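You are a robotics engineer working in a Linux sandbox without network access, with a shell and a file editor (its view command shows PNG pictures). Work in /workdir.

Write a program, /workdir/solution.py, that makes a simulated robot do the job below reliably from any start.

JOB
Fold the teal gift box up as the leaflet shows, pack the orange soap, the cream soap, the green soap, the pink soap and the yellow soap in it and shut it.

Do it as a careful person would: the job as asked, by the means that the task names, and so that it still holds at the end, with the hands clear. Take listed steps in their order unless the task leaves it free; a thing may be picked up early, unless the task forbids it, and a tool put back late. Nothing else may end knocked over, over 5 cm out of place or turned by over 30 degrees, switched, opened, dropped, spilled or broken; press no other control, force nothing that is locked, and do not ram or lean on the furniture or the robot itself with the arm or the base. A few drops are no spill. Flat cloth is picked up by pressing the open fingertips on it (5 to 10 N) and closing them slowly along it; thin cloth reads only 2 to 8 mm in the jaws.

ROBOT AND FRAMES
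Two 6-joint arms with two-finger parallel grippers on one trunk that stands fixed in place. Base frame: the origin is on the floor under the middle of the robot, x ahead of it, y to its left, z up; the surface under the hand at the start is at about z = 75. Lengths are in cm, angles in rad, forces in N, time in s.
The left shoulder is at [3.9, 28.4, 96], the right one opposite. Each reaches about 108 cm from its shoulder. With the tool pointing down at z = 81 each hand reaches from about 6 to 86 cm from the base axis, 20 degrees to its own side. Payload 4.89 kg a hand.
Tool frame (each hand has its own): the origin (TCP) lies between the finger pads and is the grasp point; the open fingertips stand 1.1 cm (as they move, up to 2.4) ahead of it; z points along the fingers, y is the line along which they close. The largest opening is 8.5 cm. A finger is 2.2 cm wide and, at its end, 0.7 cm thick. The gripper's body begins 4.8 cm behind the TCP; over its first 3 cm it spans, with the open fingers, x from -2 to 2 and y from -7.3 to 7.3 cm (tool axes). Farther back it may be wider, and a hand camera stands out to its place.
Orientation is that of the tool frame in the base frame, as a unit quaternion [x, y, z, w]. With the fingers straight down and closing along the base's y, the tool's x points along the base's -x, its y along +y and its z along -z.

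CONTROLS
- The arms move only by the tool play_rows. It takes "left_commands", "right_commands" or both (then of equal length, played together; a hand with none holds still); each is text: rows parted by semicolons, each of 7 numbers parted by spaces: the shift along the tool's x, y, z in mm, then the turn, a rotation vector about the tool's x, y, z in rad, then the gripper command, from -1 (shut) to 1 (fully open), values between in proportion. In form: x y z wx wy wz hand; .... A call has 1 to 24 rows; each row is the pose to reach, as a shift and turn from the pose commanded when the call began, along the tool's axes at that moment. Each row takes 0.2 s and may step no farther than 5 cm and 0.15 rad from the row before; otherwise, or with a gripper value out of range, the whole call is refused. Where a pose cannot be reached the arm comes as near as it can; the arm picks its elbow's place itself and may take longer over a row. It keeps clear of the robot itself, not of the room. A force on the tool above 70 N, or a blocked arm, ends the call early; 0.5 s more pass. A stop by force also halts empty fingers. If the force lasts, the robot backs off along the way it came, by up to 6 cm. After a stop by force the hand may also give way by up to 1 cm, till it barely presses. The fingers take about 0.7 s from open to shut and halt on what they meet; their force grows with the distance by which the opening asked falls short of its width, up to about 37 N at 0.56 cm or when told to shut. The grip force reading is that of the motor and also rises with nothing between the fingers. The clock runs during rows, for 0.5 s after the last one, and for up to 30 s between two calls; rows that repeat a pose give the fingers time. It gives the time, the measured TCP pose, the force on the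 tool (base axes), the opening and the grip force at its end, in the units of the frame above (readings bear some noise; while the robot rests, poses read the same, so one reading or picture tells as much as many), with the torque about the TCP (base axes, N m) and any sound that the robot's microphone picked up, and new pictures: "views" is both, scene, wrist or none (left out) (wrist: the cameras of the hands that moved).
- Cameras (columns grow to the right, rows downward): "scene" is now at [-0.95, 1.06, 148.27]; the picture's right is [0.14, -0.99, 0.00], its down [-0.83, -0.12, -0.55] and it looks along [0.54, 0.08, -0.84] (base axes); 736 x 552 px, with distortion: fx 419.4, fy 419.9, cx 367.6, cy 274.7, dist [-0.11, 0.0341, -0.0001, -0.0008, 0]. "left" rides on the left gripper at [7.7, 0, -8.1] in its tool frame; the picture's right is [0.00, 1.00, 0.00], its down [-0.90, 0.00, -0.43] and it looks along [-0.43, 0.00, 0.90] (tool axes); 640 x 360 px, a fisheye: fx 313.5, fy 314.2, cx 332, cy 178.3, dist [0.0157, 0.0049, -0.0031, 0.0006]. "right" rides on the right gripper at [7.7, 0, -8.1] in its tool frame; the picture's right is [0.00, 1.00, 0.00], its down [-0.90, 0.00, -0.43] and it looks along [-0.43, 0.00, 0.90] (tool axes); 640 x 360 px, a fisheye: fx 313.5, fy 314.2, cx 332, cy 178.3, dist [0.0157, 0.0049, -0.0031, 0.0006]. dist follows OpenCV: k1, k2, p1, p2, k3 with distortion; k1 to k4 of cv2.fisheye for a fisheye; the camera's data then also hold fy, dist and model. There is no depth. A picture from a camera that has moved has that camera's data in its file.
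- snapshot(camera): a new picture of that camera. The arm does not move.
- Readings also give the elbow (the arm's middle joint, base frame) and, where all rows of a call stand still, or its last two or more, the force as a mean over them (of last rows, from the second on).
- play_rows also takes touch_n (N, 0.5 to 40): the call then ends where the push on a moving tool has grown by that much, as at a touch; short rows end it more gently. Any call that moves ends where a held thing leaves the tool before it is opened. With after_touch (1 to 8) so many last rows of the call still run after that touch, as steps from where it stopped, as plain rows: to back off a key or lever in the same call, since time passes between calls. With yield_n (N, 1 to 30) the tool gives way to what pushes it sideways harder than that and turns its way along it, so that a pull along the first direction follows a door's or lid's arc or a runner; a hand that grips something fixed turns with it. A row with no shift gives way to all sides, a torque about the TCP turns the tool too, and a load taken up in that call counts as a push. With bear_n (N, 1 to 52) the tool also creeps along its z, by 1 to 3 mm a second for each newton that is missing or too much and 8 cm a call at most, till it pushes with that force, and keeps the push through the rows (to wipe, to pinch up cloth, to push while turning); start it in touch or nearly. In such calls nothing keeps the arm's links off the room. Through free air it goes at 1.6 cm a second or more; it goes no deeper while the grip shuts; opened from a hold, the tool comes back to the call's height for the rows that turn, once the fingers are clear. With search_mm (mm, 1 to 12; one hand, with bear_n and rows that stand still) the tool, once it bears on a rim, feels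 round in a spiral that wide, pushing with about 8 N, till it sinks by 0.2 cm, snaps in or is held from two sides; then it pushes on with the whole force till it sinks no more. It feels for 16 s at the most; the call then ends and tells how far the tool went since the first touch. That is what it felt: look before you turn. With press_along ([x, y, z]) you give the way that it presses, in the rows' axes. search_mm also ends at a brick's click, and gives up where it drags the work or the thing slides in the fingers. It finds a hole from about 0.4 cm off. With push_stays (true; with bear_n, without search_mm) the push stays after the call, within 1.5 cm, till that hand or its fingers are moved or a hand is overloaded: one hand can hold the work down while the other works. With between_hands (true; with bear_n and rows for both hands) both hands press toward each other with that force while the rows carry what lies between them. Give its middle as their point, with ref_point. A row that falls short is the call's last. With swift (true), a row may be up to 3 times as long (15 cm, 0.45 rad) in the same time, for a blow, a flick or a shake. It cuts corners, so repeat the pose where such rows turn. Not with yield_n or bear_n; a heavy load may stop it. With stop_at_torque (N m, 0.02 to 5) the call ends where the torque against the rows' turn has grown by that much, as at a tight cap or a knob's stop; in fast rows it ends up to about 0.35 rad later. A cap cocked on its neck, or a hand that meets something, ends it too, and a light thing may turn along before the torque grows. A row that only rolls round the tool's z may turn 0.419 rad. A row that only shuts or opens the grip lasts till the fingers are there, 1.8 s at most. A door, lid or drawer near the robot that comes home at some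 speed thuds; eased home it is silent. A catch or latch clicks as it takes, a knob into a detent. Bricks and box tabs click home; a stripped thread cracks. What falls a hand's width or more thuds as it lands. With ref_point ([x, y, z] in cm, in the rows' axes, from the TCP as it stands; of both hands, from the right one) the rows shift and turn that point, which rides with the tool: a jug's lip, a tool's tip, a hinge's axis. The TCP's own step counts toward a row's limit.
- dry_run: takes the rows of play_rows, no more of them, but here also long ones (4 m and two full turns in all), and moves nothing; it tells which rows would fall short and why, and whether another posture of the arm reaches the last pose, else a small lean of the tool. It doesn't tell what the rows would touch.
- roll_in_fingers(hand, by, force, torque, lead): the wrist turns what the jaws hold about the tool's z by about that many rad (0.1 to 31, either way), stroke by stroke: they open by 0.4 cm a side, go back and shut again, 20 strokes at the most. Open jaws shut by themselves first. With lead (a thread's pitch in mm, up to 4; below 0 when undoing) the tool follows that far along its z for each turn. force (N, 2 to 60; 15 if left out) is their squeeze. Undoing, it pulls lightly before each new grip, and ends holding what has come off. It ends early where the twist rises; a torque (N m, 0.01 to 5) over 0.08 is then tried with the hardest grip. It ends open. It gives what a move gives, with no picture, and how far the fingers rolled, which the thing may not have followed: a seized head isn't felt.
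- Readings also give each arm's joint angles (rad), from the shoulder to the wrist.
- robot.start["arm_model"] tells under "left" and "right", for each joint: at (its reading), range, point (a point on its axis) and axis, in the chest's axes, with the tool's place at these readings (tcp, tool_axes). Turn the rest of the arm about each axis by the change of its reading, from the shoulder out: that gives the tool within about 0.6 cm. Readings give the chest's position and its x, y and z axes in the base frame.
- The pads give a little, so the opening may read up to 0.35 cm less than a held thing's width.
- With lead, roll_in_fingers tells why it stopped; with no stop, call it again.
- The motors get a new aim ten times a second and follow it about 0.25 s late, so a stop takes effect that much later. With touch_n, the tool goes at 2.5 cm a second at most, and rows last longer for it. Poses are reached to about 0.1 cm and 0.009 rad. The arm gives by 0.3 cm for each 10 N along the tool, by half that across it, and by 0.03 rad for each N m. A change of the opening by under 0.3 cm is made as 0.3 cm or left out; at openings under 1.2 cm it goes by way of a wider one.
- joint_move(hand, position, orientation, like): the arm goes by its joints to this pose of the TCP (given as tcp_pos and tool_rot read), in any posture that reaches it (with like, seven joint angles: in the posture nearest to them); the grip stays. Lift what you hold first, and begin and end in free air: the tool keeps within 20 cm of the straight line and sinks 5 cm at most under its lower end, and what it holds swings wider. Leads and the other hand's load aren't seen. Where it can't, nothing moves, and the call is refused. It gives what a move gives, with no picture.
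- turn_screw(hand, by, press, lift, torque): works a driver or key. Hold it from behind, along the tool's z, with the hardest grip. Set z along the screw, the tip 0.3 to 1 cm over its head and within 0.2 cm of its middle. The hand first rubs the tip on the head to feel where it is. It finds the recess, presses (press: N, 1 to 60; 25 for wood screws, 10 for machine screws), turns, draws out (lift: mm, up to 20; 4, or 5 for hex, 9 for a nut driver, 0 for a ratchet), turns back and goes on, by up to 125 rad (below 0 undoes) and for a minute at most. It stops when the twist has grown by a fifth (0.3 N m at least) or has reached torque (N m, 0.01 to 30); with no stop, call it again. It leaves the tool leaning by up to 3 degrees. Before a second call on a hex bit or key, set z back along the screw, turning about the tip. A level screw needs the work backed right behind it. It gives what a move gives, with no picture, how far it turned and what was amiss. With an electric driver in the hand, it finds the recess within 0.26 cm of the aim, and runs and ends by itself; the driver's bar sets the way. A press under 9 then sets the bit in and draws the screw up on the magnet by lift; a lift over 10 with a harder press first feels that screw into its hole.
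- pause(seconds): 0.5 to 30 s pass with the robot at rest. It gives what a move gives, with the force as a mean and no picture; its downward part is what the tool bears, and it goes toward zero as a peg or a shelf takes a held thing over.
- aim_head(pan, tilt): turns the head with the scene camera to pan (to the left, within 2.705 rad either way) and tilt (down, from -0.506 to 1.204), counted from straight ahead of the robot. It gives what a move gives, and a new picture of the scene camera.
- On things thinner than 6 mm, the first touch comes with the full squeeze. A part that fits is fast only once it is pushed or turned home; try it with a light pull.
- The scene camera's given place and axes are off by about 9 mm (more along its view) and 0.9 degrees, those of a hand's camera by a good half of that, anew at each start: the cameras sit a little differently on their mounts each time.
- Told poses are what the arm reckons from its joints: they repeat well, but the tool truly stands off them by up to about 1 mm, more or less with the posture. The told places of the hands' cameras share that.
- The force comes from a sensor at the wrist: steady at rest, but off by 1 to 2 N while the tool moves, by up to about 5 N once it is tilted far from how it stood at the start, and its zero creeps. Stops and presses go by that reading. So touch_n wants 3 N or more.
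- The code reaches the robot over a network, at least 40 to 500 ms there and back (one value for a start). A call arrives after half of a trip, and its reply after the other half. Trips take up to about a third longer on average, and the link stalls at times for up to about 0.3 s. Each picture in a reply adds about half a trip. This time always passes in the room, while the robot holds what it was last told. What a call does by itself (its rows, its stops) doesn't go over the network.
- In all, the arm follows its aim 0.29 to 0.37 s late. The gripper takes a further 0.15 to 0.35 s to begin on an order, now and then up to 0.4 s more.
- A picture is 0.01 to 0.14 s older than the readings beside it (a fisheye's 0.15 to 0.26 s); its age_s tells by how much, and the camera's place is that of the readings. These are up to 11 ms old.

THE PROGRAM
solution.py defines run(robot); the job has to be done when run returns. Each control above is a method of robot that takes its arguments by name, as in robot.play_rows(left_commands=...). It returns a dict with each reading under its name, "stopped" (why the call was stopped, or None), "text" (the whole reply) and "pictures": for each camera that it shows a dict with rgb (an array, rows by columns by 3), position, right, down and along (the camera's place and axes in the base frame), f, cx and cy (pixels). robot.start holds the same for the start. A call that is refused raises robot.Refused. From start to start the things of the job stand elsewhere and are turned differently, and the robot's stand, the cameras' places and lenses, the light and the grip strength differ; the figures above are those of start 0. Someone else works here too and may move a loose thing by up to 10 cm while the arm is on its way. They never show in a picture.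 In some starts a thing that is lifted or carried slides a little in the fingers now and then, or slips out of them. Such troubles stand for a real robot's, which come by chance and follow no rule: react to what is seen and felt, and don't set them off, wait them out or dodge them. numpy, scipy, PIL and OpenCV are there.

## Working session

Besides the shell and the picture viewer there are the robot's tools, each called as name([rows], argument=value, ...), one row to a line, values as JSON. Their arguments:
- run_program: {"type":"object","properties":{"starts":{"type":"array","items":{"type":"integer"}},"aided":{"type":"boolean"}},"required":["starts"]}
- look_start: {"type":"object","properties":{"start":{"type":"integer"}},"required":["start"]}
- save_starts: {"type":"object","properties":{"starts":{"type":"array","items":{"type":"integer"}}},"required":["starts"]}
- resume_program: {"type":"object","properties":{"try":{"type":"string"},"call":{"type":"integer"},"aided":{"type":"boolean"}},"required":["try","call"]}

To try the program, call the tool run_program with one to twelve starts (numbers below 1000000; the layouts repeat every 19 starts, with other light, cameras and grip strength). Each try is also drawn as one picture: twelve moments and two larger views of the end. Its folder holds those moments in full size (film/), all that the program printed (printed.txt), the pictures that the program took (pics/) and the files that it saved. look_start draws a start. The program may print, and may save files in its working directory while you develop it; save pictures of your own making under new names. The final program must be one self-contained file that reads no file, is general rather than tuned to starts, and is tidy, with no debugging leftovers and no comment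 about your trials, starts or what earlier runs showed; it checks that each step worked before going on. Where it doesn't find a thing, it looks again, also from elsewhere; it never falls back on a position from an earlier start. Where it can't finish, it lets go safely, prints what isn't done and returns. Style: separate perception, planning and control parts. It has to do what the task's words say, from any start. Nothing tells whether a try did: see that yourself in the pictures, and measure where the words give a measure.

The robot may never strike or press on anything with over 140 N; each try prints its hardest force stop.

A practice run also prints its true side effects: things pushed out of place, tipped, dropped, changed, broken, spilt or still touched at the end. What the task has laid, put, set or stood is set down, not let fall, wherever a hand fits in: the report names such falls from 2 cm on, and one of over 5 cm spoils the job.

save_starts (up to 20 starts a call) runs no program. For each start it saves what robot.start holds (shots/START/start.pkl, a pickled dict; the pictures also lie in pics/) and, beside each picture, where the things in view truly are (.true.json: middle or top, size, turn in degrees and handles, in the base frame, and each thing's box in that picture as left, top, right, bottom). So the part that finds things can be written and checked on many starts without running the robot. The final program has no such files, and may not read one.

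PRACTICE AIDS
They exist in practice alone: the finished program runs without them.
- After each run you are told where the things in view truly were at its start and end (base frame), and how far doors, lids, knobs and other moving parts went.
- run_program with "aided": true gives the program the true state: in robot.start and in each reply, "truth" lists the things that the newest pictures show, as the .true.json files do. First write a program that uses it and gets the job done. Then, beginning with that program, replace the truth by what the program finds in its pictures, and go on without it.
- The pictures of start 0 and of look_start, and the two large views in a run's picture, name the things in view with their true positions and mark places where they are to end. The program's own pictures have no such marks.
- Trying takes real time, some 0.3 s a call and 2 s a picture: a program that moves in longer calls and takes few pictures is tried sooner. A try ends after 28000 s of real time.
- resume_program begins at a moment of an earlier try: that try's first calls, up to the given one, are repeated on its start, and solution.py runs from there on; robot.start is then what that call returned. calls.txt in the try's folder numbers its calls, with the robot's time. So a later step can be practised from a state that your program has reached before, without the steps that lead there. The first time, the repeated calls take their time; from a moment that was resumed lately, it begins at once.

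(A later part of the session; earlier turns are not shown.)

```bash
cd /workdir; cat src/e_control.py; cat src/f_job.py
```

```text
# ======================================================================================================
# Control
# ======================================================================================================

class Stopped(Failure):
    """A move ended before its last row."""


class Hands:
    """Moves the two hands along poses in the base frame.  A side is -1 (left) or 1 (right)."""
    ROWS = 24

    def __init__(self, robot):
        self.robot, self.reply, self.heard = robot, robot.start, ''
        chest = np.array(robot.start['chest position'])
        self.arms = {s: Arm(robot.start['arm_model'][name], chest) for s, name in HANDS.items()}
        self.aim = {s: self.measured(s) for s in HANDS}
        self.zero = {s: np.zeros(3) for s in HANDS}

    def reading(self, side, name):
        return np.array(self.reply[f'{HANDS[side]}_{name}'], float)

    def measured(self, side):
        return Pose(self.reading(side, 'tcp_pos'), Rotation.from_quat(self.reading(side, 'tool_rot')).as_matrix(),
                    min(8.5, float(self.reading(side, 'opening'))))

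    def force(self, side):
        return self.reading(side, 'ft_force') - self.zero[side]

    def tare(self, side):
        """In free air: take the force as zero, and the hand to be where it reads."""
        self.zero[side] = self.reading(side, 'ft_force')
        if np.linalg.norm(self.measured(side).p - self.aim[side].p) > 0.15:
            self.resync(side)

    def resync(self, side):
        self.aim[side] = self.measured(side)._replace(gap=self.aim[side].gap)

    def take(self, reply):
        self.reply = reply
        self.heard += str(reply.get('heard') or '')

    def wait(self, seconds):
        self.take(self.robot.pause(seconds=seconds))

    def rows(self, side, poses):
        p, R, _ = self.aim[side]
        return ';'.join('%.2f %.2f %.2f %.5f %.5f %.5f %.4f' % (
            *((pose.p - p) @ R * 10), *Rotation.from_matrix(R.T @ pose.R).as_rotvec(),
            np.clip(pose.gap / 4.25 - 1, -1, 1)) for pose in poses)

    def play(self, paths, touch=None):
        """Play paths of equal length, one row a pose."""
        options = {'touch_n': touch} if touch else {}
        for first in range(0, len(next(iter(paths.values()))), self.ROWS):
            parts = {s: path[first:first + self.ROWS] for s, path in paths.items()}
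            self.take(self.robot.play_rows(**{HANDS[s] + '_commands': self.rows(s, part) for s, part in parts.items()},
                                           **options))
            self.aim.update({s: part[-1] for s, part in parts.items()})
            why = self.reply['stopped'] or next((key for key in self.reply if 'out of reach' in key), None)
            if why:
                for side in paths:
                    self.resync(side)
                raise Stopped(why)

    def follow(self, waypoints, step=4.0, touch=None):
        """Go straight from waypoint to waypoint, with both hands in step if both have waypoints."""
        paths = {s: [self.aim[s]] for s in waypoints}
        for goals in zip(*waypoints.values()):
            legs = [(path[-1], goal) for path, goal in zip(paths.values(), goals)]
            turns = [Rotation.from_matrix(a.R.T @ b.R).as_rotvec() for a, b in legs]
            count = math.ceil(max(1, *[np.linalg.norm(b.p - a.p) / step for a, b in legs],
                                  *[np.linalg.norm(w) / 0.14 for w in turns]))
            for path, (a, b), w in zip(paths.values(), legs, turns):
                path += [Pose(a.p + (b.p - a.p) * k / count, a.R @ Rotation.from_rotvec(w * k / count).as_matrix(), b.gap)
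                         for k in range(1, count + 1)]
        self.play({s: path[1:] for s, path in paths.items()}, touch)

    def go(self, side, poses, step=4.0, touch=None):
        self.follow({side: poses}, step, touch)

    def touches(self, side, poses, force, step=0.5):
        """Go on till something is touched; False if nothing was."""
        try:
            self.go(side, poses, step, force)
        except Stopped:
            return True
        return False

    def travel(self, side, goal, height):
        """Rise to the height, cross over while turning the way that the wrist allows, and come down."""
        start, arm = self.aim[side], self.arms[side]
        over = [shifted(pose, Z * max(0.0, height - pose.p[2])) for pose in (start, goal)]
        roll = arm.roll(goal.p, goal.R) - arm.roll(start.p, start.R)
        if abs(roll) > 120:
            over.insert(1, Pose((over[0].p + over[1].p) / 2, start.R @ turn(Z, -roll / 2), goal.gap))
        self.go(side, over + [goal, goal])

    def rise(self, side, height):
        self.go(side, [shifted(self.aim[side], Z * max(0.0, height - self.aim[side].p[2]))])

    def balls(self):
        return [ball for s, arm in self.arms.items() for ball in arm.whole(self.measured(s), self.reading(s, 'elbow'))]


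# ======================================================================================================
# The job
# ======================================================================================================

BOTH = tuple(HANDS.values())


class Bench:
    """Skills for working on the box with two hands; poses are in the box frame."""
    STIFFNESS = 22.0

    def __init__(self, robot):
        self.hands, self.eyes = Hands(robot), Eyes(robot)
        self.table, self.soaps = None, {}
        self.held = {}

    def go(self, side, poses, step=4.0, touch=None):
        self.hands.go(side, [self.eyes.place.pose(pose) for pose in poses], step, touch)

    def travel(self, side, pose, height=14.0):
        self.held.pop(side, None)
        self.hands.travel(side, self.eyes.place.pose(pose), self.eyes.place.z + height)

    def force(self, side):
        return self.hands.force(side) @ self.eyes.place.R

    def angle(self, name):
        return self.eyes.angles[name]

    def assume(self, **angles):
        self.eyes.angles = {**self.eyes.angles, **{name.replace('_', ' '): a for name, a in angles.items()}}

    # ---- getting to know the place ----

    def park(self, side):
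        pose = tip_pose((48, -side * 48, TABLE_HEIGHT + 36), -U, gap=4.5)
        self.hands.travel(side, pose, pose.p[2])

    def feel_table(self):
        """The table's height, from a touch on the middle of the blank."""
        self.travel(-1, tip_pose((0, 4, 3), self.eyes.place.R.T @ -U), 30)
        if not self.hands.touches(-1, [self.eyes.place.pose(tip_pose((0, 4, -3), self.eyes.place.R.T @ -U))], 5):
            raise Failure('no table felt under the box')
        place = self.eyes.place
        self.eyes.place = Place(place.x, place.y, place.yaw, self.hands.aim[-1].p[2] - fingertip_lead(0) - CARD)

    def blank_views(self, side):
        middle, views = self.eyes.place.points((0, 5, 0)), []
        for x, back, height in ((-U, 8, 15), (-U, 8, 29), (-side * V, 7, 29)):
            pose = tip_pose(middle + x * back + Z * height, x, gap=8.0)
            self.hands.travel(side, pose, self.eyes.place.z + (30 if views[1:] or side > 0 and not views else 0))
            views.append(self.eyes.view(HANDS[side]))
        self.park(side)
        return views

    def survey(self):
        for side in HANDS:
            self.hands.rise(side, TABLE_HEIGHT + 38)
        for side in HANDS:
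            self.park(side)
        for _ in range(3):
            self.eyes.find_blank()
            self.feel_table()
            views = self.blank_views(-1) + self.blank_views(1) + [self.eyes.view('scene')]
            if self.eyes.calibrate(views):
                break
        else:
            raise Failure('the cameras do not agree on the box')
        self.soaps = find_soaps(views[-1], self.eyes.place.z + BOARD_HEIGHT)
        if not self.soaps:
            raise Failure('no soap in sight')
        self.table = Table(views[-1], self.eyes.place, self.soaps.values(), self.hands.balls())

    # ---- moving the box ----

    @property
    def layout(self):
        return Layout(self.table, self.hands.arms, self.eyes.angles)

    def drag(self, goal):
        """Press on the flat blank and draw it along."""
        away = self.eyes.place.R.T @ -U
        self.travel(-1, holding(0, 5, away, 0, 14), 24)
        self.go(-1, [holding(0, 5, away, 0, 1.2)] * 2)
        self.press(-1, holding(0, 5, away, 0, CARD - 1.1), None)
        shift = goal.origin - self.eyes.place.origin
        self.hands.go(-1, [shifted(self.hands.aim[-1], shift * 1.05 + unit(shift) * 0.5)] * 2, 0.6)
        self.eyes.place = goal
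        self.hands.go(-1, [shifted(self.hands.aim[-1], Z * 2.5)], 0.6)
        self.travel(-1, tip_pose((0, 0, 18), away, gap=6.0))
        self.eyes.look(['left', 'scene'], reach=3.0)

    def make_room(self, *stages):
        """Slide the box, if need be, to where the hands have room for the first of the stages."""
        side = 1 if self.angle('right side') else -1
        for _ in range(3):
            goal = self.layout.best_place(stages, self.eyes.place)
            if self.eyes.place.apart(goal) < 0.3:
                return
            self.slide(side, goal)

    def slide(self, side, goal):
        """Grip a side wall and move the box by it."""
        self.clear_hand(-side)
        self.travel(side, on_side_wall(side, 11, 4.0))
        self.eyes.look([HANDS[side]])
        way = self.layout.way(self.eyes.place, goal, side)
        self.go(side, [on_side_wall(side, 2.6, 4.0)], 1.5)
        grip = on_side_wall(side, 2.0, 0.0)
        self.go(side, [grip._replace(gap=4.0)])
        self.go(side, [grip])
        if self.hands.measured(side).gap < 0.08:
            raise Failure('missed the side wall')
        self.hands.go(side, [place.pose(grip) for place in way[1:] + way[-1:]], 1.5)
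        self.eyes.place = goal
        self.go(side, [grip._replace(gap=2.5)])
        self.travel(side, on_side_wall(side, 13, 2.5))
        self.eyes.look([HANDS[side]], reach=2.0)

    def clear_hand(self, side):
        """Let go and wait on the hand's own side, above everything that the box may sweep."""
        aim, place = self.hands.aim[side], self.eyes.place
        if side in self.held or np.linalg.norm((aim.p - place.origin)[:2]) < 24:
            self.held.pop(side, None)
            pose = tip_pose((min(place.x, 46), np.clip(place.y - side * 22, -30, 34), place.z + 22), -U, gap=4.5)
            self.hands.travel(side, pose, place.z + 18)

    # ---- working the card ----

    def hold(self, side, u, v, away, lean=20, push=(0, 0, 0)):
        """Press the card on the table with shut fingers, and take up the arm's sideways give."""
        if self.held.get(side) == (u, v):
            return
        self.travel(side, holding(u, v, away, lean, 12))
        self.go(side, [holding(u, v, away, lean, 1.2)] * 2)
        self.press(side, holding(u, v, away, lean, CARD - 1.3), push)
        self.held[side] = (u, v)

    def press(self, side, pose, push):
        self.hands.tare(side)
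        self.go(side, [pose], 0.4)
        for _ in range(2):
            error = self.force(side) - Z * 30
            error[:2] = 0 if push is None else error[:2] - push[:2]
            error[2] *= abs(error[2]) > 7
            if np.linalg.norm(error) < 2.5:
                break
            pose = shifted(pose, np.clip(error / self.STIFFNESS, -0.6, 0.6))
            self.go(side, [pose] * 2)
        if self.force(side)[2] < 15:
            raise Failure('the holding hand does not press')

    def lift_edge(self, side, crease, force=15, end=46):
        """Push the pad against the cut edge of a flat panel and swing it up, so that it stays ajar."""
        self.travel(side, crease.at_edge(0, 0.9, 9), 9)
        self.go(side, [crease.at_edge(0, 0.9, 1)] + [crease.at_edge(0, 0.9, 0.4)] * 2)
        self.hands.tare(side)
        self.go(side, [crease.at_edge(0, 0.9, -0.15)] * 2, 0.3)
        level = -0.15 + np.clip((self.force(side)[2] - 3) / 25, -0.12, 0.4)
        depth = force / self.STIFFNESS
        self.go(side, [crease.at_edge(0, away, level) for away in (0.9, 0, -depth, -depth)], 0.3)
        for _ in range(3):
            push = self.force(side) @ crease.out
            if abs(push - force - 1) < 3 or depth > 1.8:
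                break
            depth += np.clip((force - push) / 20, -0.3, 0.5)
            self.go(side, [crease.at_edge(0, -depth, level)] * 2)
        step = math.degrees(0.3 / crease.length)
        self.go(side, [crease.at_edge(a, -depth, level) for a in np.arange(step, end, step)])
        self.go(side, [crease.at_edge(a, -depth, level) for a in np.linspace(end, end / 2, 4)]
                + [crease.at_edge(end / 2, 1.2, level)])

    def fold(self, side, name, crease, rest, over, dwell, least):
        """Fold a panel beyond where it is to stay, as the card springs back, till it stays at `least`."""
        for _ in range(4):
            if self.angle(name) >= least:
                return
            if self.angle(name) < 14:
                self.lift_edge(side, crease)
            else:
                self.travel(side, shifted(crease.wedge()[0], Z * 7), 9)
            self.go(side, crease.wedge(), 0.7)
            self.go(side, crease.arc(20, over), 1.0)
            self.hands.wait(dwell)
            self.go(side, crease.arc(over, min(70, least - 5)))
            self.travel(side, rest)
            self.eyes.look(BOTH, (name, 0, 115))
            if self.angle(name) > 25:
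                over = min(165, over + 1.5 * (least + 4 - self.angle(name)))
                dwell = min(30, dwell * 2)
        if self.angle(name) < least - 8:
            raise Failure(f'the {name} does not stay folded')


class Job(Bench):
    """The leaflet's steps, the packing and the shutting."""

    def hold_floor(self, side, worker_rest):
        self.travel(-side, worker_rest)
        self.hold(side, side * 3, 0, side * U, push=side * 5 * U)
        self.eyes.look(BOTH)

    def fold_sides(self):
        for _ in range(4):
            side, goal = self.layout.first_fold(self.eyes.place)
            if self.eyes.place.apart(goal) < 0.3:
                break
            self.drag(goal)
        self.fold_side(side)
        self.make_room(side_stage(-side), ear_stage(-side), ear_stage(side), FRONT_STAGE)
        self.fold_side(-side)
        return -side

    def fold_side(self, side):
        self.hold_floor(-side, resting(side))
        self.fold(side, HANDS[side] + ' side', SIDES[side], resting(side), 153, 14, 81)

    def fold_ears(self, side):
        self.make_room(ear_stage(side), ear_stage(-side), FRONT_STAGE)
        self.hold_floor(-side, resting(side))
        for end, name, over, dwell, least in ((-1, ' front ear', 154, 3, 72), (1, ' back ear', 156, 14, 87)):
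            name = HANDS[side] + name
            for _ in range(4):
                if self.angle(name) >= least:
                    break
                start = self.angle(name) - 40
                self.travel(side, shifted(at_ear(side, end, start), Z * 7), 10)
                self.go(side, [at_ear(side, end, start)], 2.0)
                self.go(side, [at_ear(side, end, a) for a in np.arange(over, start, -11)[::-1]])
                self.hands.wait(dwell)
                self.go(side, [at_ear(side, end, a) for a in np.linspace(over, over - 80, 6)])
                self.travel(side, tip_pose((side * 9, end * 7, 12), side * U, gap=4.5), 10)
                self.eyes.look(BOTH, (name, 0, 125))
                over, dwell = min(165, over + 4), min(30, dwell * 2)
            if self.angle(name) < least - 8:
                raise Failure(f'the {name} does not stay folded')

    def roll_front(self):
        self.make_room(FRONT_STAGE)
        rest = tip_pose((5, -11, 14), U, gap=4.5)
        self.travel(1, rest)
        self.hold(-1, -3, 3, V - U, push=5 * V)
        self.eyes.look(BOTH)
        self.lift_edge(1, INNER_WALL, 14, 60)
        self.go(1, FRONT.wedge(0.5), 0.7)
        self.go(1, FRONT.arc(10, 85, 8.3), 1.2)
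        self.go(1, FRONT.arc(85, 20, 8.3) + [FRONT.at_face(20, 13)] * 2)
        self.assume(inner_wall=15.0, wall_top=15.0)
        self.eyes.look(BOTH, ('front wall', 0, 70), ('inner wall', 0, 50))
        self.go(1, [knuckle(-20, 4, 25)] * 4 + [knuckle(-17, 2, 25)], 1.0)
        self.go(1, raising_front(), 1.2)
        self.go(1, rolling_front())
        self.hands.heard = ''
        self.go(1, pinching_front())
        self.hands.wait(3)
        self.go(1, [astride_front(-7.8, 1.2, 3)] * 6 + [astride_front(-7.8, 9, 3)])
        self.go(1, [astride_front(-7.4, 8, 0)] * 5 + [astride_front(-7.4, 5.8, 0)])
        self.go(1, [astride_front(-7.4, 4.4, 0)] * 4, 0.15)
        self.travel(1, rest)
        self.assume(front_wall=90.0, inner_wall=90.0, wall_top=90.0)
        self.eyes.look(BOTH, ('front wall', 30, 100))
        if self.angle('front wall') < 84 or 'click' not in self.hands.heard:
            raise Failure('the front wall is not locked')

    def raise_back(self, side):
        self.make_room(back_stage(side), wing_stage(-1), wing_stage(1))
        rest = tip_pose((side * 9, 22, 20), side * U, gap=4.5)
        self.travel(side, rest)
        self.hold(-side, -side * 3, 0, (-side, -0.3, 0), 22, -3 * V)
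        self.eyes.look(BOTH)
        self.lift_edge(side, FLAPS[side])
        self.go(side, FLAPS[side].wedge(), 0.7)
        self.go(side, [BACKS[side].at_face(a, np.interp(a, [2, 12], [23.2, 22])) for a in np.arange(2, 96, 4)], 1.5)
        self.go(side, BACKS[side].arc(94, 50, 22) + [BACKS[side].at_face(50, 26)], 2.5)
        self.travel(side, rest, 22)
        self.assume(flap=20.0, lid=3.0)
        self.eyes.look(BOTH, ('back wall', 0, 70), ('lid', 0, 30), ('flap', 0, 60))
        if self.angle('back wall') < 20:
            raise Failure('the back wall does not stay up')
        self.go(side, [holding(side * 3, 16, side * U, 20, 18), holding(side * 3, 16, side * U, 20, 10)])
        self.go(side, [holding(side * 3, 22, side * U, 20, 1.2)] * 2, 1.5)
        self.press(side, holding(side * 3, 22, side * U, 20, CARD - 1.3), (0, 0, 0))
        self.hands.wait(5)
        self.go(side, [holding(side * 3, 20, side * U, 20, 7)], 1.0)
        self.travel(side, resting(side, 14))
        self.travel(-side, resting(-side, 8))
        self.assume(lid=0.0)
        self.eyes.look(BOTH, ('back wall', 0, 40))

    def hold_lid(self, side, u, v, away, lean, push):
        """Press the lid flat; the tray then tips up a little by the back wall's spring."""
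        self.hold(side, u, v, away, lean, push)
        self.assume(lid=0.0, floor=self.angle('back wall') / 2 + 0.1, back_wall=self.angle('back wall') / 2 + 0.1)
        self.eyes.look(BOTH, ('floor', 'back wall', 0.1, 30))

    def release_lid(self, side, v):
        aim = self.hands.aim[side]
        self.hands.go(side, [shifted(aim, Z * 7)], 1.0)
        self.travel(side, resting(side, v))
        self.assume(floor=0.0, lid=0.1)
        self.eyes.look(BOTH, ('back wall', 0, 40))

    def fold_wing(self, side, worker):
        self.make_room(wing_stage(side), wing_stage(1), back_stage(worker))
        self.travel(side, resting(side, 20))
        self.hold_lid(-side, -side * 3, 22, -side * U, 20, -side * 5 * U)
        self.fold(side, HANDS[side] + ' wing', WINGS[side], resting(side, 20), 100, 0.5, 42)
        self.release_lid(-side, 14)

    def fold_flap(self, side):
        self.make_room(back_stage(side))
        rest = tip_pose((side * 7, 28, 13), side * U, gap=4.5)
        self.travel(side, rest)
        self.hold_lid(-side, -side * 4, 20, -side * U - V, 25, -5 * V)
        self.fold(side, 'flap', FLAPS[side], rest, 150, 6, 72)
        self.release_lid(-side, 4)

    def stand_lid(self, side):
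        """Raise the back wall again and break the crease of the lid."""
        self.travel(-side, on_front_wall(-side, -7.9, 10))
        self.eyes.look(BOTH)
        self.stand_on_wall(-side)
        start = max(3.0, self.angle('back wall') - 4)
        path = tilting_lid(side, start, 112)
        self.travel(side, shifted(path[0], V * 2.5), 16)
        self.go(side, path + path[-1:] * 8, 1.5)
        self.go(side, tilting_lid(side, 34, 112)[::-1], 2.0)
        self.go(side, [shifted(self.hands_pose(side), V * 2 + Z * 10)])
        self.travel(side, resting(side, 6, 24), 24)
        self.travel(-side, resting(-side, -2, 18))
        self.assume(lid=10.0)
        self.eyes.look(BOTH, ('back wall', 10, 75), ('lid', 0, 45))
        if self.angle('back wall') < 28:
            raise Failure('the back wall does not stay up')

    def hands_pose(self, side):
        p, R, gap = self.hands.aim[side]
        return Pose(self.eyes.place.local(p), self.eyes.place.R.T @ R, gap)

    def stand_on_wall(self, side):
        self.go(side, [on_front_wall(side, -7.9, 5.8)] * 2, 1.5)
        self.hands.tare(side)
        self.go(side, [on_front_wall(side, -7.9, 4.85)] * 2, 0.4)
        if self.force(side)[2] < 3:
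            raise Failure('the front wall is not felt')

    # ---- packing ----

    def pack(self, colour, spot):
        u, v, yaw = spot
        side, place, soap = 1, self.eyes.place, self.soaps[colour]
        across = 0 if yaw == 0 else 1
        width = SOAP[across]

        def over(soap, height, gap):
            poses = [soap.place.pose(tip_pose((0, 0, height), s * (V if across == 0 else U), gap=gap)) for s in (1, -1)]
            return min(poses, key=lambda pose: abs(self.hands.arms[side].roll(pose.p, pose.R)))

        self.hands.travel(side, over(soap, 6, width + 1.6), place.z + 11)
        for _ in range(6):
            fits = find_soap(self.eyes.view(HANDS[side]), colour, place.z + BOARD_HEIGHT)
            if not fits:
                self.hands.rise(side, place.z + 28)
                self.hands.wait(0.5)
                fits = find_soap(self.eyes.view(HANDS[side]), colour, place.z + BOARD_HEIGHT, slack=0.1)
            if not fits:
                raise Failure(f'the {colour} soap is not in sight')
            soap, before = fits[0], soap
            if np.linalg.norm(soap.place.origin - before.place.origin) < 0.25:
                break
            self.hands.travel(side, over(soap, 5, width + 1.6), place.z + 7)
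        self.hands.go(side, [over(soap, 3, width + 1.6), over(soap, 0.55, width + 1.6)], 1.0, 10)
        grip = over(soap, 0.5, width)._replace(gap=width - 0.4)
        self.hands.go(side, [grip])
        if abs(self.hands.measured(side).gap - width) > 0.3:
            raise Failure(f'missed the {colour} soap')

        def above(u, v, height):
            return tip_pose((u, v, height), -V, gap=width)._replace(gap=width - 0.4)

        self.hands.go(side, [shifted(grip, Z * 6)], 2.0)
        self.travel(side, above(19, -5, 7), 8)
        self.go(side, [above(u, -4, 7), above(u, v, 7), above(u, v, 7)], 2.5)
        self.eyes.view(HANDS[side])
        self.go(side, [above(u, v, 1.6)], 1.5)
        self.go(side, [above(u, v, 0.8)], 0.4)
        self.go(side, [above(u, v, 0.8)._replace(gap=width + 0.7)])
        self.go(side, [above(u, v, 9)._replace(gap=width + 0.7)], 2.0)
        self.travel(side, tip_pose((10, -4, 15), -V, gap=6))
        self.eyes.look([HANDS[side]])
        self.travel(side, tip_pose((20, -5, 12), -V, gap=6), 0)

    # ---- shutting ----

    def at_corners(self, steps):
        self.hands.follow({s: [self.eyes.place.pose(at_corner(s, *step)) for step in steps] for s in HANDS})

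    def shut(self):
        self.travel(-1, resting(-1, -2, 20), 20)
        self.travel(1, resting(1, -2, 20), 20)
        self.eyes.look(BOTH + ('scene',), ('back wall', 10, 75), ('lid', 0, 45))
        start = min(55, self.angle('back wall') + self.angle('lid'))
        self.go(1, [tip_pose((21, 0, 18), -V, gap=4.5), tip_pose((20, 22, 17), -V, gap=4.5),
                    at_corner(1, start, 0, 5, 1), at_corner(1, start, 0, 4)])
        self.go(1, [at_corner(1, a, 0) for a in np.linspace(start, 90, 9)], 2.0)
        self.go(-1, [tip_pose((-18, 14, 22), -V, gap=4.5), at_corner(-1, 90, 0, 3, 5), at_corner(-1, 90, 0, 2),
                     at_corner(-1, 90, 0)])
        self.at_corners([(a, 0) for a in range(93, 121, 3)])
        self.at_corners([(120 + fold / 25, fold) for fold in range(5, 96, 5)])
        self.at_corners([(a, 95) for a in np.linspace(126, 155, 14)])
        self.hands.wait(2)
        self.at_corners([(155, fold) for fold in range(90, -1, -5)])
        self.go(-1, [at_corner(-1, 155, 0, 1), at_corner(-1, 155, 0, 2, 4), tip_pose((-12, -12, 17), -V, gap=5),
                     on_front_wall(-1, -12, 12), on_front_wall(-1, -12, 12)], 3.0)
        self.assume(back_wall=88.0, left_wing=88.0, right_wing=88.0)
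        self.eyes.look(BOTH + ('scene',), ('lid', 20, 90))
        self.go(-1, [on_front_wall(-1, -11, 6)])
        self.stand_on_wall(-1)
        self.go(1, [at_corner(1, a, 0) for a in np.linspace(157, 169, 12)])
        self.go(-1, [on_front_wall(-1, v, z) for v, z in ((-8.5, 5.6), (-10, 7), (-12, 12))], 1.0)
        self.go(1, [at_corner(1, a, 0) for a in np.linspace(171, 185, 14)])
        self.hands.wait(14)
        self.go(1, [at_corner(1, 185, 0, 0, 2)], 0.5)
        self.travel(1, resting(1, -6, 16), 16)
        self.travel(-1, resting(-1, -10, 16), 16)
        self.assume(back_wall=90.0, flap=90.0)
        self.eyes.look(BOTH + ('scene',), ('lid', 20, 96))
        if self.angle('lid') + self.angle('back wall') < 175:
            raise Failure('the lid is not shut')

    def work(self):
        self.survey()
        side = self.fold_sides()
        self.fold_ears(side)
        self.fold_ears(-side)
        self.roll_front()
        worker = max(HANDS, key=lambda s: min(self.layout.margin(self.layout.square(), back_stage(s)).max(), 2.5) + 0.1 * s)
        self.raise_back(worker)
        self.fold_wing(-1, worker)
        self.fold_wing(1, worker)
        self.fold_flap(worker)
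        self.stand_lid(worker)
        self.make_room(SHUT_STAGE)
        self.clear_hand(-1)
        self.travel(1, tip_pose((20, -5, 16), -V, gap=6), 20)
        for colour, spot in zip(SOAP_COLOURS, SPOTS):
            self.pack(colour, spot)
        self.shut()


def run(robot):
    job = Job(robot)
    try:
        job.work()
    except Failure as failure:
        print('Not done:', failure)
```

```bash
cd /workdir; cat src/b_perception.py; cat src/c_things.py
```

```text
# ======================================================================================================
# Perception
# ======================================================================================================

Sighting = namedtuple('Sighting', 'place angles doubt support')


def sample(image, pixels, outside=0.0):
    shape = pixels.shape[:-1]
    values = ndimage.map_coordinates(image, [pixels[..., 1].ravel(), pixels[..., 0].ravel()], order=1, cval=outside)
    return values.reshape(shape)


def morph(mask, operation, size):
    kernel = cv2.getStructuringElement(cv2.MORPH_ELLIPSE, (size, size))
    return cv2.morphologyEx(mask.astype(np.uint8), operation, kernel) > 0


def convex(mask):
    hull = cv2.convexHull(np.argwhere(mask)[:, ::-1].astype(np.int32))
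    return cv2.fillConvexPoly(np.zeros(mask.shape, np.uint8), hull, 1) > 0


def signed_distance(mask):
    """Distance from the mask's border in cells, negative within it."""
    outer, inner = (cv2.distanceTransform(m.astype(np.uint8), cv2.DIST_L2, cv2.DIST_MASK_PRECISE) for m in (~mask, mask))
    return np.minimum(outer, 1e3) - inner


class View:
    """One picture with its camera.  `mount` is the camera's error: a shift and a turn in its own axes."""

    def __init__(self, camera, picture, mount):
        self.camera, self.data, self.mount = camera, picture, mount
        self.told_origin = np.asarray(picture['position'], float)
        self.told_axes = np.column_stack([picture[key] for key in ('right', 'down', 'along')])
        self.rgb = cv2.GaussianBlur(np.asarray(picture['rgb'], np.float32), (0, 0), 0.7) + 4
        red, green, blue = np.moveaxis(self.rgb, -1, 0)
        self.red, self.blue, self.light = np.log(red / green), np.log(blue / green), self.rgb.mean(axis=-1)
        self.warmth = red - green
        self.teal = (self.red < -0.36) & (self.blue > -0.3) & (self.blue < 0.12)
        self.wood = (self.red > 0.08) & (self.red < 0.42) & (self.blue < -0.22) & (self.blue > -0.8)
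        grey = (self.red > -0.36) & (self.red - self.blue < 0.33)
        self.foreign = morph(morph(grey, cv2.MORPH_OPEN, 5), cv2.MORPH_DILATE, 5).astype(np.float32)
        self.card = self.teal.astype(np.float32) - morph(self.wood, cv2.MORPH_OPEN, 3)

    @property
    def origin(self):
        return self.told_origin + self.told_axes @ self.mount[:3]

    @property
    def axes(self):
        return self.told_axes @ Rotation.from_rotvec(self.mount[3:]).as_matrix()

    def project(self, points):
        x, y, z = np.moveaxis((points - self.origin) @ self.axes, -1, 0)
        k = self.data['dist']
        if self.data['model'] == 'fisheye':
            r = np.hypot(x, y) + 1e-9
            angle = np.arctan2(r, z)
            a2 = np.minimum(angle, 1.5) ** 2
            scale = angle * (1 + a2 * (k[0] + a2 * (k[1] + a2 * (k[2] + a2 * k[3])))) / r
            u, v = x * scale, y * scale
        else:
            x, y = x / np.maximum(z, 1e-3), y / np.maximum(z, 1e-3)
            r2 = np.minimum(x * x + y * y, 2.0)
            scale = 1 + r2 * (k[0] + r2 * (k[1] + r2 * k[4]))
            u = x * scale + 2 * k[2] * x * y + k[3] * (r2 + 2 * x * x)
            v = y * scale + 2 * k[3] * x * y + k[2] * (r2 + 2 * y * y)
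        return np.stack([self.data['cx'] + self.data['f'] * u, self.data['cy'] + self.data['fy'] * v], axis=-1)

    def shows(self, pixels, border=4):
        height, width = self.light.shape
        x, y = pixels[..., 0], pixels[..., 1]
        return (x > border) & (x < width - 1 - border) & (y > border) & (y < height - 1 - border)


class Grid:
    """Square cells over the table's plane; the first index runs along x, the second along y."""
    CELL = 0.5
    XS, YS = np.arange(5, 110, CELL), np.arange(-75, 85, CELL)

    @classmethod
    def points(cls, z):
        x, y = np.meshgrid(cls.XS, cls.YS, indexing='ij')
        return np.stack([x, y, np.full_like(x, z)], axis=-1)

    @classmethod
    def read(cls, image, x, y):
        i = np.clip(np.rint((x - cls.XS[0]) / cls.CELL).astype(int), 0, len(cls.XS) - 1)
        j = np.clip(np.rint((y - cls.YS[0]) / cls.CELL).astype(int), 0, len(cls.YS) - 1)
        return image[i, j]


# ---- the box ------------------------------------------------------------------------------------------

def first_hit(eye, targets, angles):
    """How far along the way from the eye to each target (1 = at it) a panel is first met."""
    nearest = np.full(len(targets), np.inf)
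    for panel, (R, t) in zip(PANELS.values(), panel_frames(angles).values()):
        start, way = (eye - t) @ R, (targets - eye) @ R
        share = (HALF - start[2]) / np.where(abs(way[:, 2]) < 1e-9, 1e-9, way[:, 2])
        hit = (share > 0) & inside(panel.outline, start + way * share[:, None], 0.02)
        nearest = np.where(hit, np.minimum(nearest, share), nearest)
    return nearest


class Edges:
    """The edges of the box that a view should show as the border of a teal face."""

    def __init__(self, view, place, angles, panels=None):
        self.view = view
        eye = place.local(view.origin)
        points, along, normal = FINE_RIM.folded(angles)
        sight = unit(eye - points)
        facing = np.sum(normal * sight, axis=1)
        side = np.sign(facing)[:, None]
        points = points + side * HALF * normal
        outward = unit(np.cross(along, sight)) * side
        distance = np.linalg.norm(eye - points, axis=1)
        pixels = view.project(place.points(points))
        keep = (abs(facing) > 0.12) & view.shows(pixels) & (sample(view.foreign, pixels, 1.0) < 0.5)
        if panels is not None:
            keep &= np.isin(FINE_RIM.owner, [list(PANELS).index(name) for name in panels])
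        keep &= first_hit(eye, points, angles) > 1 - 0.1 / distance
        keep &= FINE_RIM.cut | np.isinf(first_hit(eye, points + 0.35 * outward, angles))
        self.index, self.offset = np.flatnonzero(keep), side[keep] * HALF
        self.pixels = pixels[keep]
        tangent = unit(view.project(place.points(points + 0.05 * along))[keep] - self.pixels)
        across = view.project(place.points(points + 0.05 * outward))[keep] - self.pixels
        self.normal = np.stack([-tangent[:, 1], tangent[:, 0]], axis=1)
        self.normal *= np.sign(np.sum(self.normal * across, axis=1))[:, None]
        self.scale = np.linalg.norm(across, axis=1) / 0.05

    def profile(self, image, steps, outside=0.0):
        return sample(image, self.pixels[:, None] + steps[None, :, None] * self.normal[:, None], outside)

    def strength(self, reach):
        """For steps across each edge, how clearly teal gives way to a warm colour there."""
        limit = np.maximum(reach * self.scale, 2.0)
        steps = np.arange(-math.ceil(limit.max(initial=2.0)), math.ceil(limit.max(initial=2.0)) + 0.1, 0.5)
        rise = self.profile(self.view.warmth, steps + 1) - self.profile(self.view.warmth, steps - 1)
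        rise /= self.profile(self.view.light, steps - 1.5, 255.0) + 10
        valid = (self.profile(self.view.red, steps - 2) < -0.33) & (self.profile(self.view.blue, steps - 2) > -0.3)
        valid &= (self.profile(self.view.foreign, steps, 1.0) < 0.5) & (abs(steps) <= limit[:, None])
        return steps, rise, valid, limit

    def search(self, reach):
        """Find the edges within reach; keep those that were found.  Gives the share found."""
        steps, rise, valid, limit = self.strength(reach)
        peak = valid & (rise > 0.2) & (rise >= np.roll(rise, 1, axis=1)) & (rise > np.roll(rise, -1, axis=1))
        peak[:, [0, -1]] = False
        merit = peak * np.minimum(rise, 0.5) * (1 - 0.6 * abs(steps) / limit[:, None])
        found = np.flatnonzero(merit.max(axis=1, initial=0) > 0)
        best = merit[found].argmax(axis=1)
        before, at, after = (rise[found, best + k] for k in (-1, 0, 1))
        shift = steps[best] + 0.25 * (before - after) / (before - 2 * at + after)
        self.expected = len(self.index)
        self.index, self.offset, self.normal, self.scale = (
            a[found] for a in (self.index, self.offset, self.normal, self.scale))
        self.pixels = self.pixels[found] + shift[:, None] * self.normal

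    def misfit(self, place, folded):
        points = folded[0][self.index] + self.offset * folded[2][self.index]
        miss = np.sum((self.view.project(place.points(points)) - self.pixels) * self.normal, axis=1)
        return miss / np.hypot(0.4, 0.05 * self.scale)

    def evidence(self, reach):
        """Positive for edges that are where they should be, negative where the card is missing."""
        _, rise, valid, _ = self.strength(reach)
        seen = np.clip((rise * valid).max(axis=1, initial=0) / 0.4, 0, 1)
        within = sample(self.view.card, self.pixels - self.normal * (0.35 * self.scale[:, None] + 1))
        return np.sum(seen ** 2 - 0.2 + np.minimum(within, 0))


def hanging_from(name):
    """A panel and all panels that it carries."""
    family = [name]
    for other, panel in PANELS.items():
        if panel.parent in family:
            family.append(other)
    return family


def scan_angle(views, place, angles, names, low, high):
    """The angle, between low and high and the same for the named creases, that the pictures bear out best."""
    family = hanging_from(names[0])
    corners = np.vstack([PANELS[name].outline for name in family]) - PANELS[names[0]].hinge
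    options = np.arange(low, high + 0.1, max(1.0, math.degrees(0.3 / np.max(corners @ PANELS[names[0]].out))))
    trials = [{**angles, **dict.fromkeys(names, float(a))} for a in options]
    return max(trials, key=lambda trial: sum(Edges(view, place, trial, family).evidence(0.2) for view in views))


def fit_box(views, place, angles, reaches=(1.0, 0.5, 0.25), calibrate=(), slack=4.0):
    """Fit the box's place and the angles of its folded creases to the edges in the views.

    The mounts of the cameras named in `calibrate` are fitted too, and are changed in place.
    """
    names = [name for name in PANELS if angles[name]]
    mounts = [next(view.mount for view in views if view.camera == camera) for camera in calibrate]
    state = np.concatenate([[place.x, place.y, place.yaw], [angles[name] for name in names], *mounts])
    prior = np.concatenate([state[:3 + len(names)], np.zeros(6 * len(mounts))])
    spread = np.concatenate([[1.0, 1.0, 3.0], [slack] * len(names), *[[0.5] * 3 + [0.009] * 3 for _ in mounts]])

    def unpack(state):
        for k, mount in enumerate(mounts):
            mount[:] = state[3 + len(names) + 6 * k:][:6]
        return Place(*state[:3], place.z), {**angles, **dict(zip(names, state[3:]))}

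    def misfit(state, edges):
        where, folds = unpack(state)
        folded = FINE_RIM.folded(folds)
        return np.concatenate([e.misfit(where, folded) for e in edges])

    for reach in reaches:
        edges = [Edges(view, *unpack(state)) for view in views]
        for e in edges:
            e.search(reach)
        for _ in range(3):
            miss = misfit(state, edges)
            slopes = np.column_stack([(misfit(state + step, edges) - miss) / 0.01 for step in np.diag(spread * 0.01)])
            weight = 0.2 / (1 + (miss / (6 * reach)) ** 2) ** 2
            normal = slopes.T @ (slopes * weight[:, None]) + np.eye(len(state))
            state = state - spread * np.linalg.solve(normal, slopes.T @ (miss * weight) + (state - prior) / spread)
    good = np.sum(abs(misfit(state, edges)) < 2.5)
    doubt = dict(zip(['x', 'y', 'yaw', *names], spread * np.sqrt(np.diag(np.linalg.inv(normal)))))
    return Sighting(*unpack(state), doubt, good / max(sum(e.expected for e in edges), 60))


def search_box(view, z, angles):
    """Where the box, folded by the given angles, covers the most teal in the view; None if it is not there."""
    cells = Grid.points(z)
    labels, count = ndimage.label(morph(sample(view.card, view.project(cells)) > 0.5, cv2.MORPH_CLOSE, 5))
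    points, along, normal = COARSE_RIM.folded(angles)
    points = points + 0.7 * np.cross(normal, along)
    shifts = np.array([(x, y, 0) for x in range(-8, 9) for y in range(-8, 9)], float)
    best, best_score = None, 0.4
    for label in np.flatnonzero(np.bincount(labels.ravel())[1:] * Grid.CELL ** 2 > 150) + 1:
        middle = cells[labels == label].mean(axis=0)
        for yaw in range(-180, 180, 4):
            turned = points @ turn(Z, yaw).T
            lifted = (middle - view.origin) * turned[:, 2].mean() / (z - view.origin[2])
            origins = middle - (turned.mean(axis=0) - lifted) * (1, 1, 0) + shifts
            card = sample(view.card, view.project(origins[:, None] + turned))
            scores = np.mean(card + np.minimum(card, 0), axis=1)
            if scores.max() > best_score:
                best_score, best = scores.max(), Place(*origins[scores.argmax(), :2], yaw, z)
    return best


# ---- the soaps ----------------------------------------------------------------------------------------

Soap = namedtuple('Soap', 'place size misfit')

# Ranges of log(red / green) and log(blue / green), in the order of packing.
SOAP_COLOURS = {
    'orange': ((0.4, 1.4), (-3.0, -0.45)),
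    'cream': ((-0.02, 0.15), (-0.32, -0.09)),
    'green': ((-1.4, -0.22), (-3.0, -0.42)),
    'pink': ((0.28, 1.2), (-0.1, 0.45)),
    'yellow': ((0.03, 0.38), (-3.5, -0.95)),
}


def cuboid_edges():
    """Points on the edges of a unit cube that stands on the origin, with the two faces that meet there."""
    points, faces = [], []
    for a, b, c in ((U, V, Z), (V, Z, U), (Z, U, V)):
        for i in (-1, 1):
            for j in (-1, 1):
                for k in np.linspace(-0.36, 0.36, 7):
                    points.append((i * a + j * b + Z) / 2 + k * c)
                    faces.append((i * a, j * b))
    return np.array(points), np.array(faces)


CUBE_POINTS, CUBE_FACES = cuboid_edges()


def fit_soap(view, blob, middle, size, z, slack):
    """Fit the outline of a block of the given size, resting at about height z, to a blob of the picture."""
    depth = cv2.GaussianBlur(signed_distance(blob), (0, 0), 1.0)
    dark = morph(view.light < 0.25 * np.median(view.light[blob]) + 16, cv2.MORPH_OPEN, 7)
    clear = 1 - morph(dark, cv2.MORPH_DILATE, 9).astype(np.float32)
    scale = view.data['f'] / np.linalg.norm(middle - view.origin)

    def outline(state):
        sight = Place(*state[:4]).local(view.origin) - CUBE_POINTS * size
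        return np.prod(np.einsum('nij,nj->ni', CUBE_FACES, sight), axis=1) < 0

    def misfit(state, chosen):
        pixels = view.project(Place(*state[:4]).points(CUBE_POINTS[chosen] * size))
        return (sample(depth, pixels) - state[4]) / scale, sample(clear, pixels) * view.shows(pixels)

    best = None
    for yaw in (0, 45, 90, 135):
        state = np.array([middle[0], middle[1], yaw, z, 0.0])
        spread = np.array([2.0, 2.0, 30.0, slack, 1.0])
        for tolerance in (1.0, 1.0, 0.6, 0.6, 0.4, 0.3, 0.2, 0.2, 0.2):
            chosen = outline(state)
            miss, seen = misfit(state, chosen)
            slopes = np.column_stack([(misfit(state + d, chosen)[0] - miss) / 0.02 for d in np.diag(spread * 0.02)])
            weight = 30 * seen / (1 + (miss / tolerance) ** 2) ** 2
            pull = np.array([0, 0, 0, state[3] - z, state[4]]) / spread
            state = state - spread * np.linalg.solve(slopes.T @ (slopes * weight[:, None]) + np.eye(5),
                                                     slopes.T @ (miss * weight) + pull)
        miss, seen = misfit(state, outline(state))
        cost = np.sum(seen * np.minimum(abs(miss), 0.6)) / max(seen.sum(), 1)
        if seen.mean() > 0.45 and (best is None or cost < best.misfit):
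            best = Soap(Place(*state[:4]), size, cost)
    return best


def find_soap(view, colour, z, sizes=(SOAP,), slack=0.4):
    """All blocks of that colour in the view, the best fitting first."""
    (red_low, red_high), (blue_low, blue_high) = SOAP_COLOURS[colour]
    mask = (view.red > red_low) & (view.red < red_high) & (view.blue > blue_low) & (view.blue < blue_high)
    if colour == 'cream':
        mask &= view.light > 0.62 * np.median(view.light[view.wood]) if view.wood.any() else view.light > 70
    grain = 5 if view.camera == 'scene' else 7
    mask = morph(mask, cv2.MORPH_OPEN, grain if colour == 'cream' else 3)
    labels, _ = ndimage.label(morph(mask, cv2.MORPH_CLOSE, grain))
    cells = Grid.points(z + SOAP[2] / 2)
    covers = ndimage.map_coordinates(labels, np.moveaxis(view.project(cells)[..., ::-1], -1, 0), order=0)
    shares = np.bincount(covers.ravel()) * Grid.CELL ** 2 / (SOAP[0] * SOAP[1])
    fits = [fit_soap(view, convex(labels == label), cells[covers == label].mean(axis=0), size, z, slack)
            for label in np.flatnonzero((shares > 0.35) & (shares < 2.4)) for size in sizes]
    return sorted((fit for fit in fits if fit and fit.misfit < 0.3), key=lambda fit: fit.misfit)


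def find_soaps(view, z):
    """The five soaps as one group: of each colour the block that is nearest to the others."""
    found = {colour: find_soap(view, colour, z, slack=0.05) for colour in SOAP_COLOURS}
    firsts = [fits[0].place.origin for fits in found.values() if fits]
    if not firsts:
        return {}
    middle = np.median(firsts, axis=0)
    nearest = {colour: min(fits, key=lambda fit: np.linalg.norm(fit.place.origin - middle))
               for colour, fits in found.items() if fits}
    return {colour: fit for colour, fit in nearest.items() if np.linalg.norm(fit.place.origin - middle) < 30}


# ---- the table ----------------------------------------------------------------------------------------

class Table:
    """Where the table's top is, and how far each point is from the low and the tall things on it."""
    LOW, TALL = 3.0, 27.0

    def __init__(self, view, blank, soaps, arms):
        """`arms` are the balls that cover the robot's own arms, which hide a part of the table."""
        cells = Grid.points(blank.z)
        pixels = view.project(cells)
        local = blank.local(cells).reshape(-1, 3)
        under = np.any([inside(panel.outline, local, -1.0) for panel in PANELS.values()], axis=0)
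        under = under.reshape(cells.shape[:2])
        wood = morph(sample(view.wood.astype(np.float32), pixels) > 0.4, cv2.MORPH_OPEN, 5)
        labels, _ = ndimage.label(morph(wood | under, cv2.MORPH_CLOSE, 5))
        bare = labels == np.bincount(labels[under]).argmax()
        light = sample(view.light, pixels)
        lit = light > 0.68 * np.median(light[bare & wood & ~under])
        labels, _ = ndimage.label(morph(bare & wood & lit, cv2.MORPH_OPEN, 7))
        top = convex(np.isin(labels, np.flatnonzero(np.bincount(labels.ravel()) * Grid.CELL ** 2 > 150)[1:]))
        rays = unit(cells - view.origin)
        hidden = ~view.shows(pixels)
        for centre, radius in arms:
            hidden |= np.linalg.norm(np.cross(rays, centre - view.origin), axis=-1) < radius + 2.5
        before = np.cumsum(top, axis=0) == 0
        before[np.flatnonzero(top.any(axis=1))[0] + round(4 / Grid.CELL):, ~top.any(axis=0)] = False
        taken = ~(bare | before | hidden | morph(~top, cv2.MORPH_DILATE, 5) & morph(before, cv2.MORPH_DILATE, 9))
        (x, y), (length, width), yaw = cv2.minAreaRect(np.float32([soap.place.origin[:2] for soap in soaps]))
        board = np.all(abs(Place(x, y, yaw, 0).local(cells)[..., :2]) < (length / 2 + 7.5, width / 2 + 7.5), axis=-1)
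        self.z = blank.z
        self.low = signed_distance(morph(taken & board, cv2.MORPH_DILATE, 3)) * Grid.CELL
        self.tall = signed_distance(morph(taken & ~board, cv2.MORPH_OPEN, 9)) * Grid.CELL
        self.edge = signed_distance(~top) * Grid.CELL - 0.5

    def clearance(self, points):
        x, y, height = points[..., 0], points[..., 1], points[..., 2] - self.z
        gaps = []
        for image, top in ((self.low, self.LOW), (self.tall, self.TALL)):
            aside, above = Grid.read(image, x, y), height - top
            gaps.append(np.where(above > 0, np.hypot(np.maximum(aside, 0), above), np.maximum(aside, above)))
        return np.minimum(*gaps)

    def support(self, points):
        return Grid.read(self.edge, points[..., 0], points[..., 1])


class Eyes:
    """Takes pictures and keeps track of the box."""

    def __init__(self, robot):
        self.robot = robot
        self.mounts = {camera: np.zeros(6) for camera in ('scene', 'left', 'right')}
        self.place, self.angles = None, dict(FLAT)

    def view(self, camera):
        return View(camera, self.robot.snapshot(camera=camera)['pictures'][camera], self.mounts[camera])

    def find_blank(self):
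        for pan, tilt in ((0.2, 1.0), (0.6, 1.0), (-0.3, 1.0), (0.2, 0.7), (1.0, 0.9), (-0.8, 0.9)):
            self.robot.aim_head(pan=pan, tilt=tilt)
            view = self.view('scene')
            place = search_box(view, TABLE_HEIGHT, FLAT)
            if place:
                self.place = fit_box([view], place, FLAT, (2, 1, 0.5)).place
                return
        raise Failure('the flat box is not in sight')

    def calibrate(self, views):
        """Learn how the cameras sit on their mounts from views of the flat blank; False if they disagree."""
        cameras = sorted({view.camera for view in views})
        start = fit_box([view for view in views if view.camera != 'scene'], self.place, FLAT, (3, 2)).place
        seen = fit_box(views, start, FLAT, (2.5, 2, 1.5, 1, 0.6, 0.4, 0.25, 0.25), calibrate=cameras)
        self.place = seen.place
        return all(fit_box([view], seen.place, FLAT, (0.25,)).place.apart(seen.place) < 0.5 for view in views)

    def look(self, cameras, *scans, reach=1.0):
        """Update the box's place and angles.  Each scan names creases and the range to try for them."""
        views = [self.view(camera) for camera in cameras]
        seen = self.follow(views, self.place, scans, reach)
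        if seen.support < 0.3:
            scene = self.view('scene')
            place = search_box(scene, self.place.z, seen.angles)
            if place:
                seen = max(seen, self.follow(views + [scene], place, scans, 2.5), key=lambda s: s.support)
        if seen.support < 0.2:
            raise Failure('lost sight of the box')
        self.place, self.angles = seen.place, seen.angles
        return seen

    def follow(self, views, place, scans, reach):
        angles = self.angles
        if scans or reach > 1:
            place = fit_box(views, place, angles, (reach, 0.7 * reach, 0.5), slack=0.5).place
        for *names, low, high in scans:
            angles = scan_angle(views, place, angles, names, low, high)
        return fit_box(views, place, angles, (0.4, 0.25) if scans or reach > 1 else (1.0, 0.5, 0.25))
```

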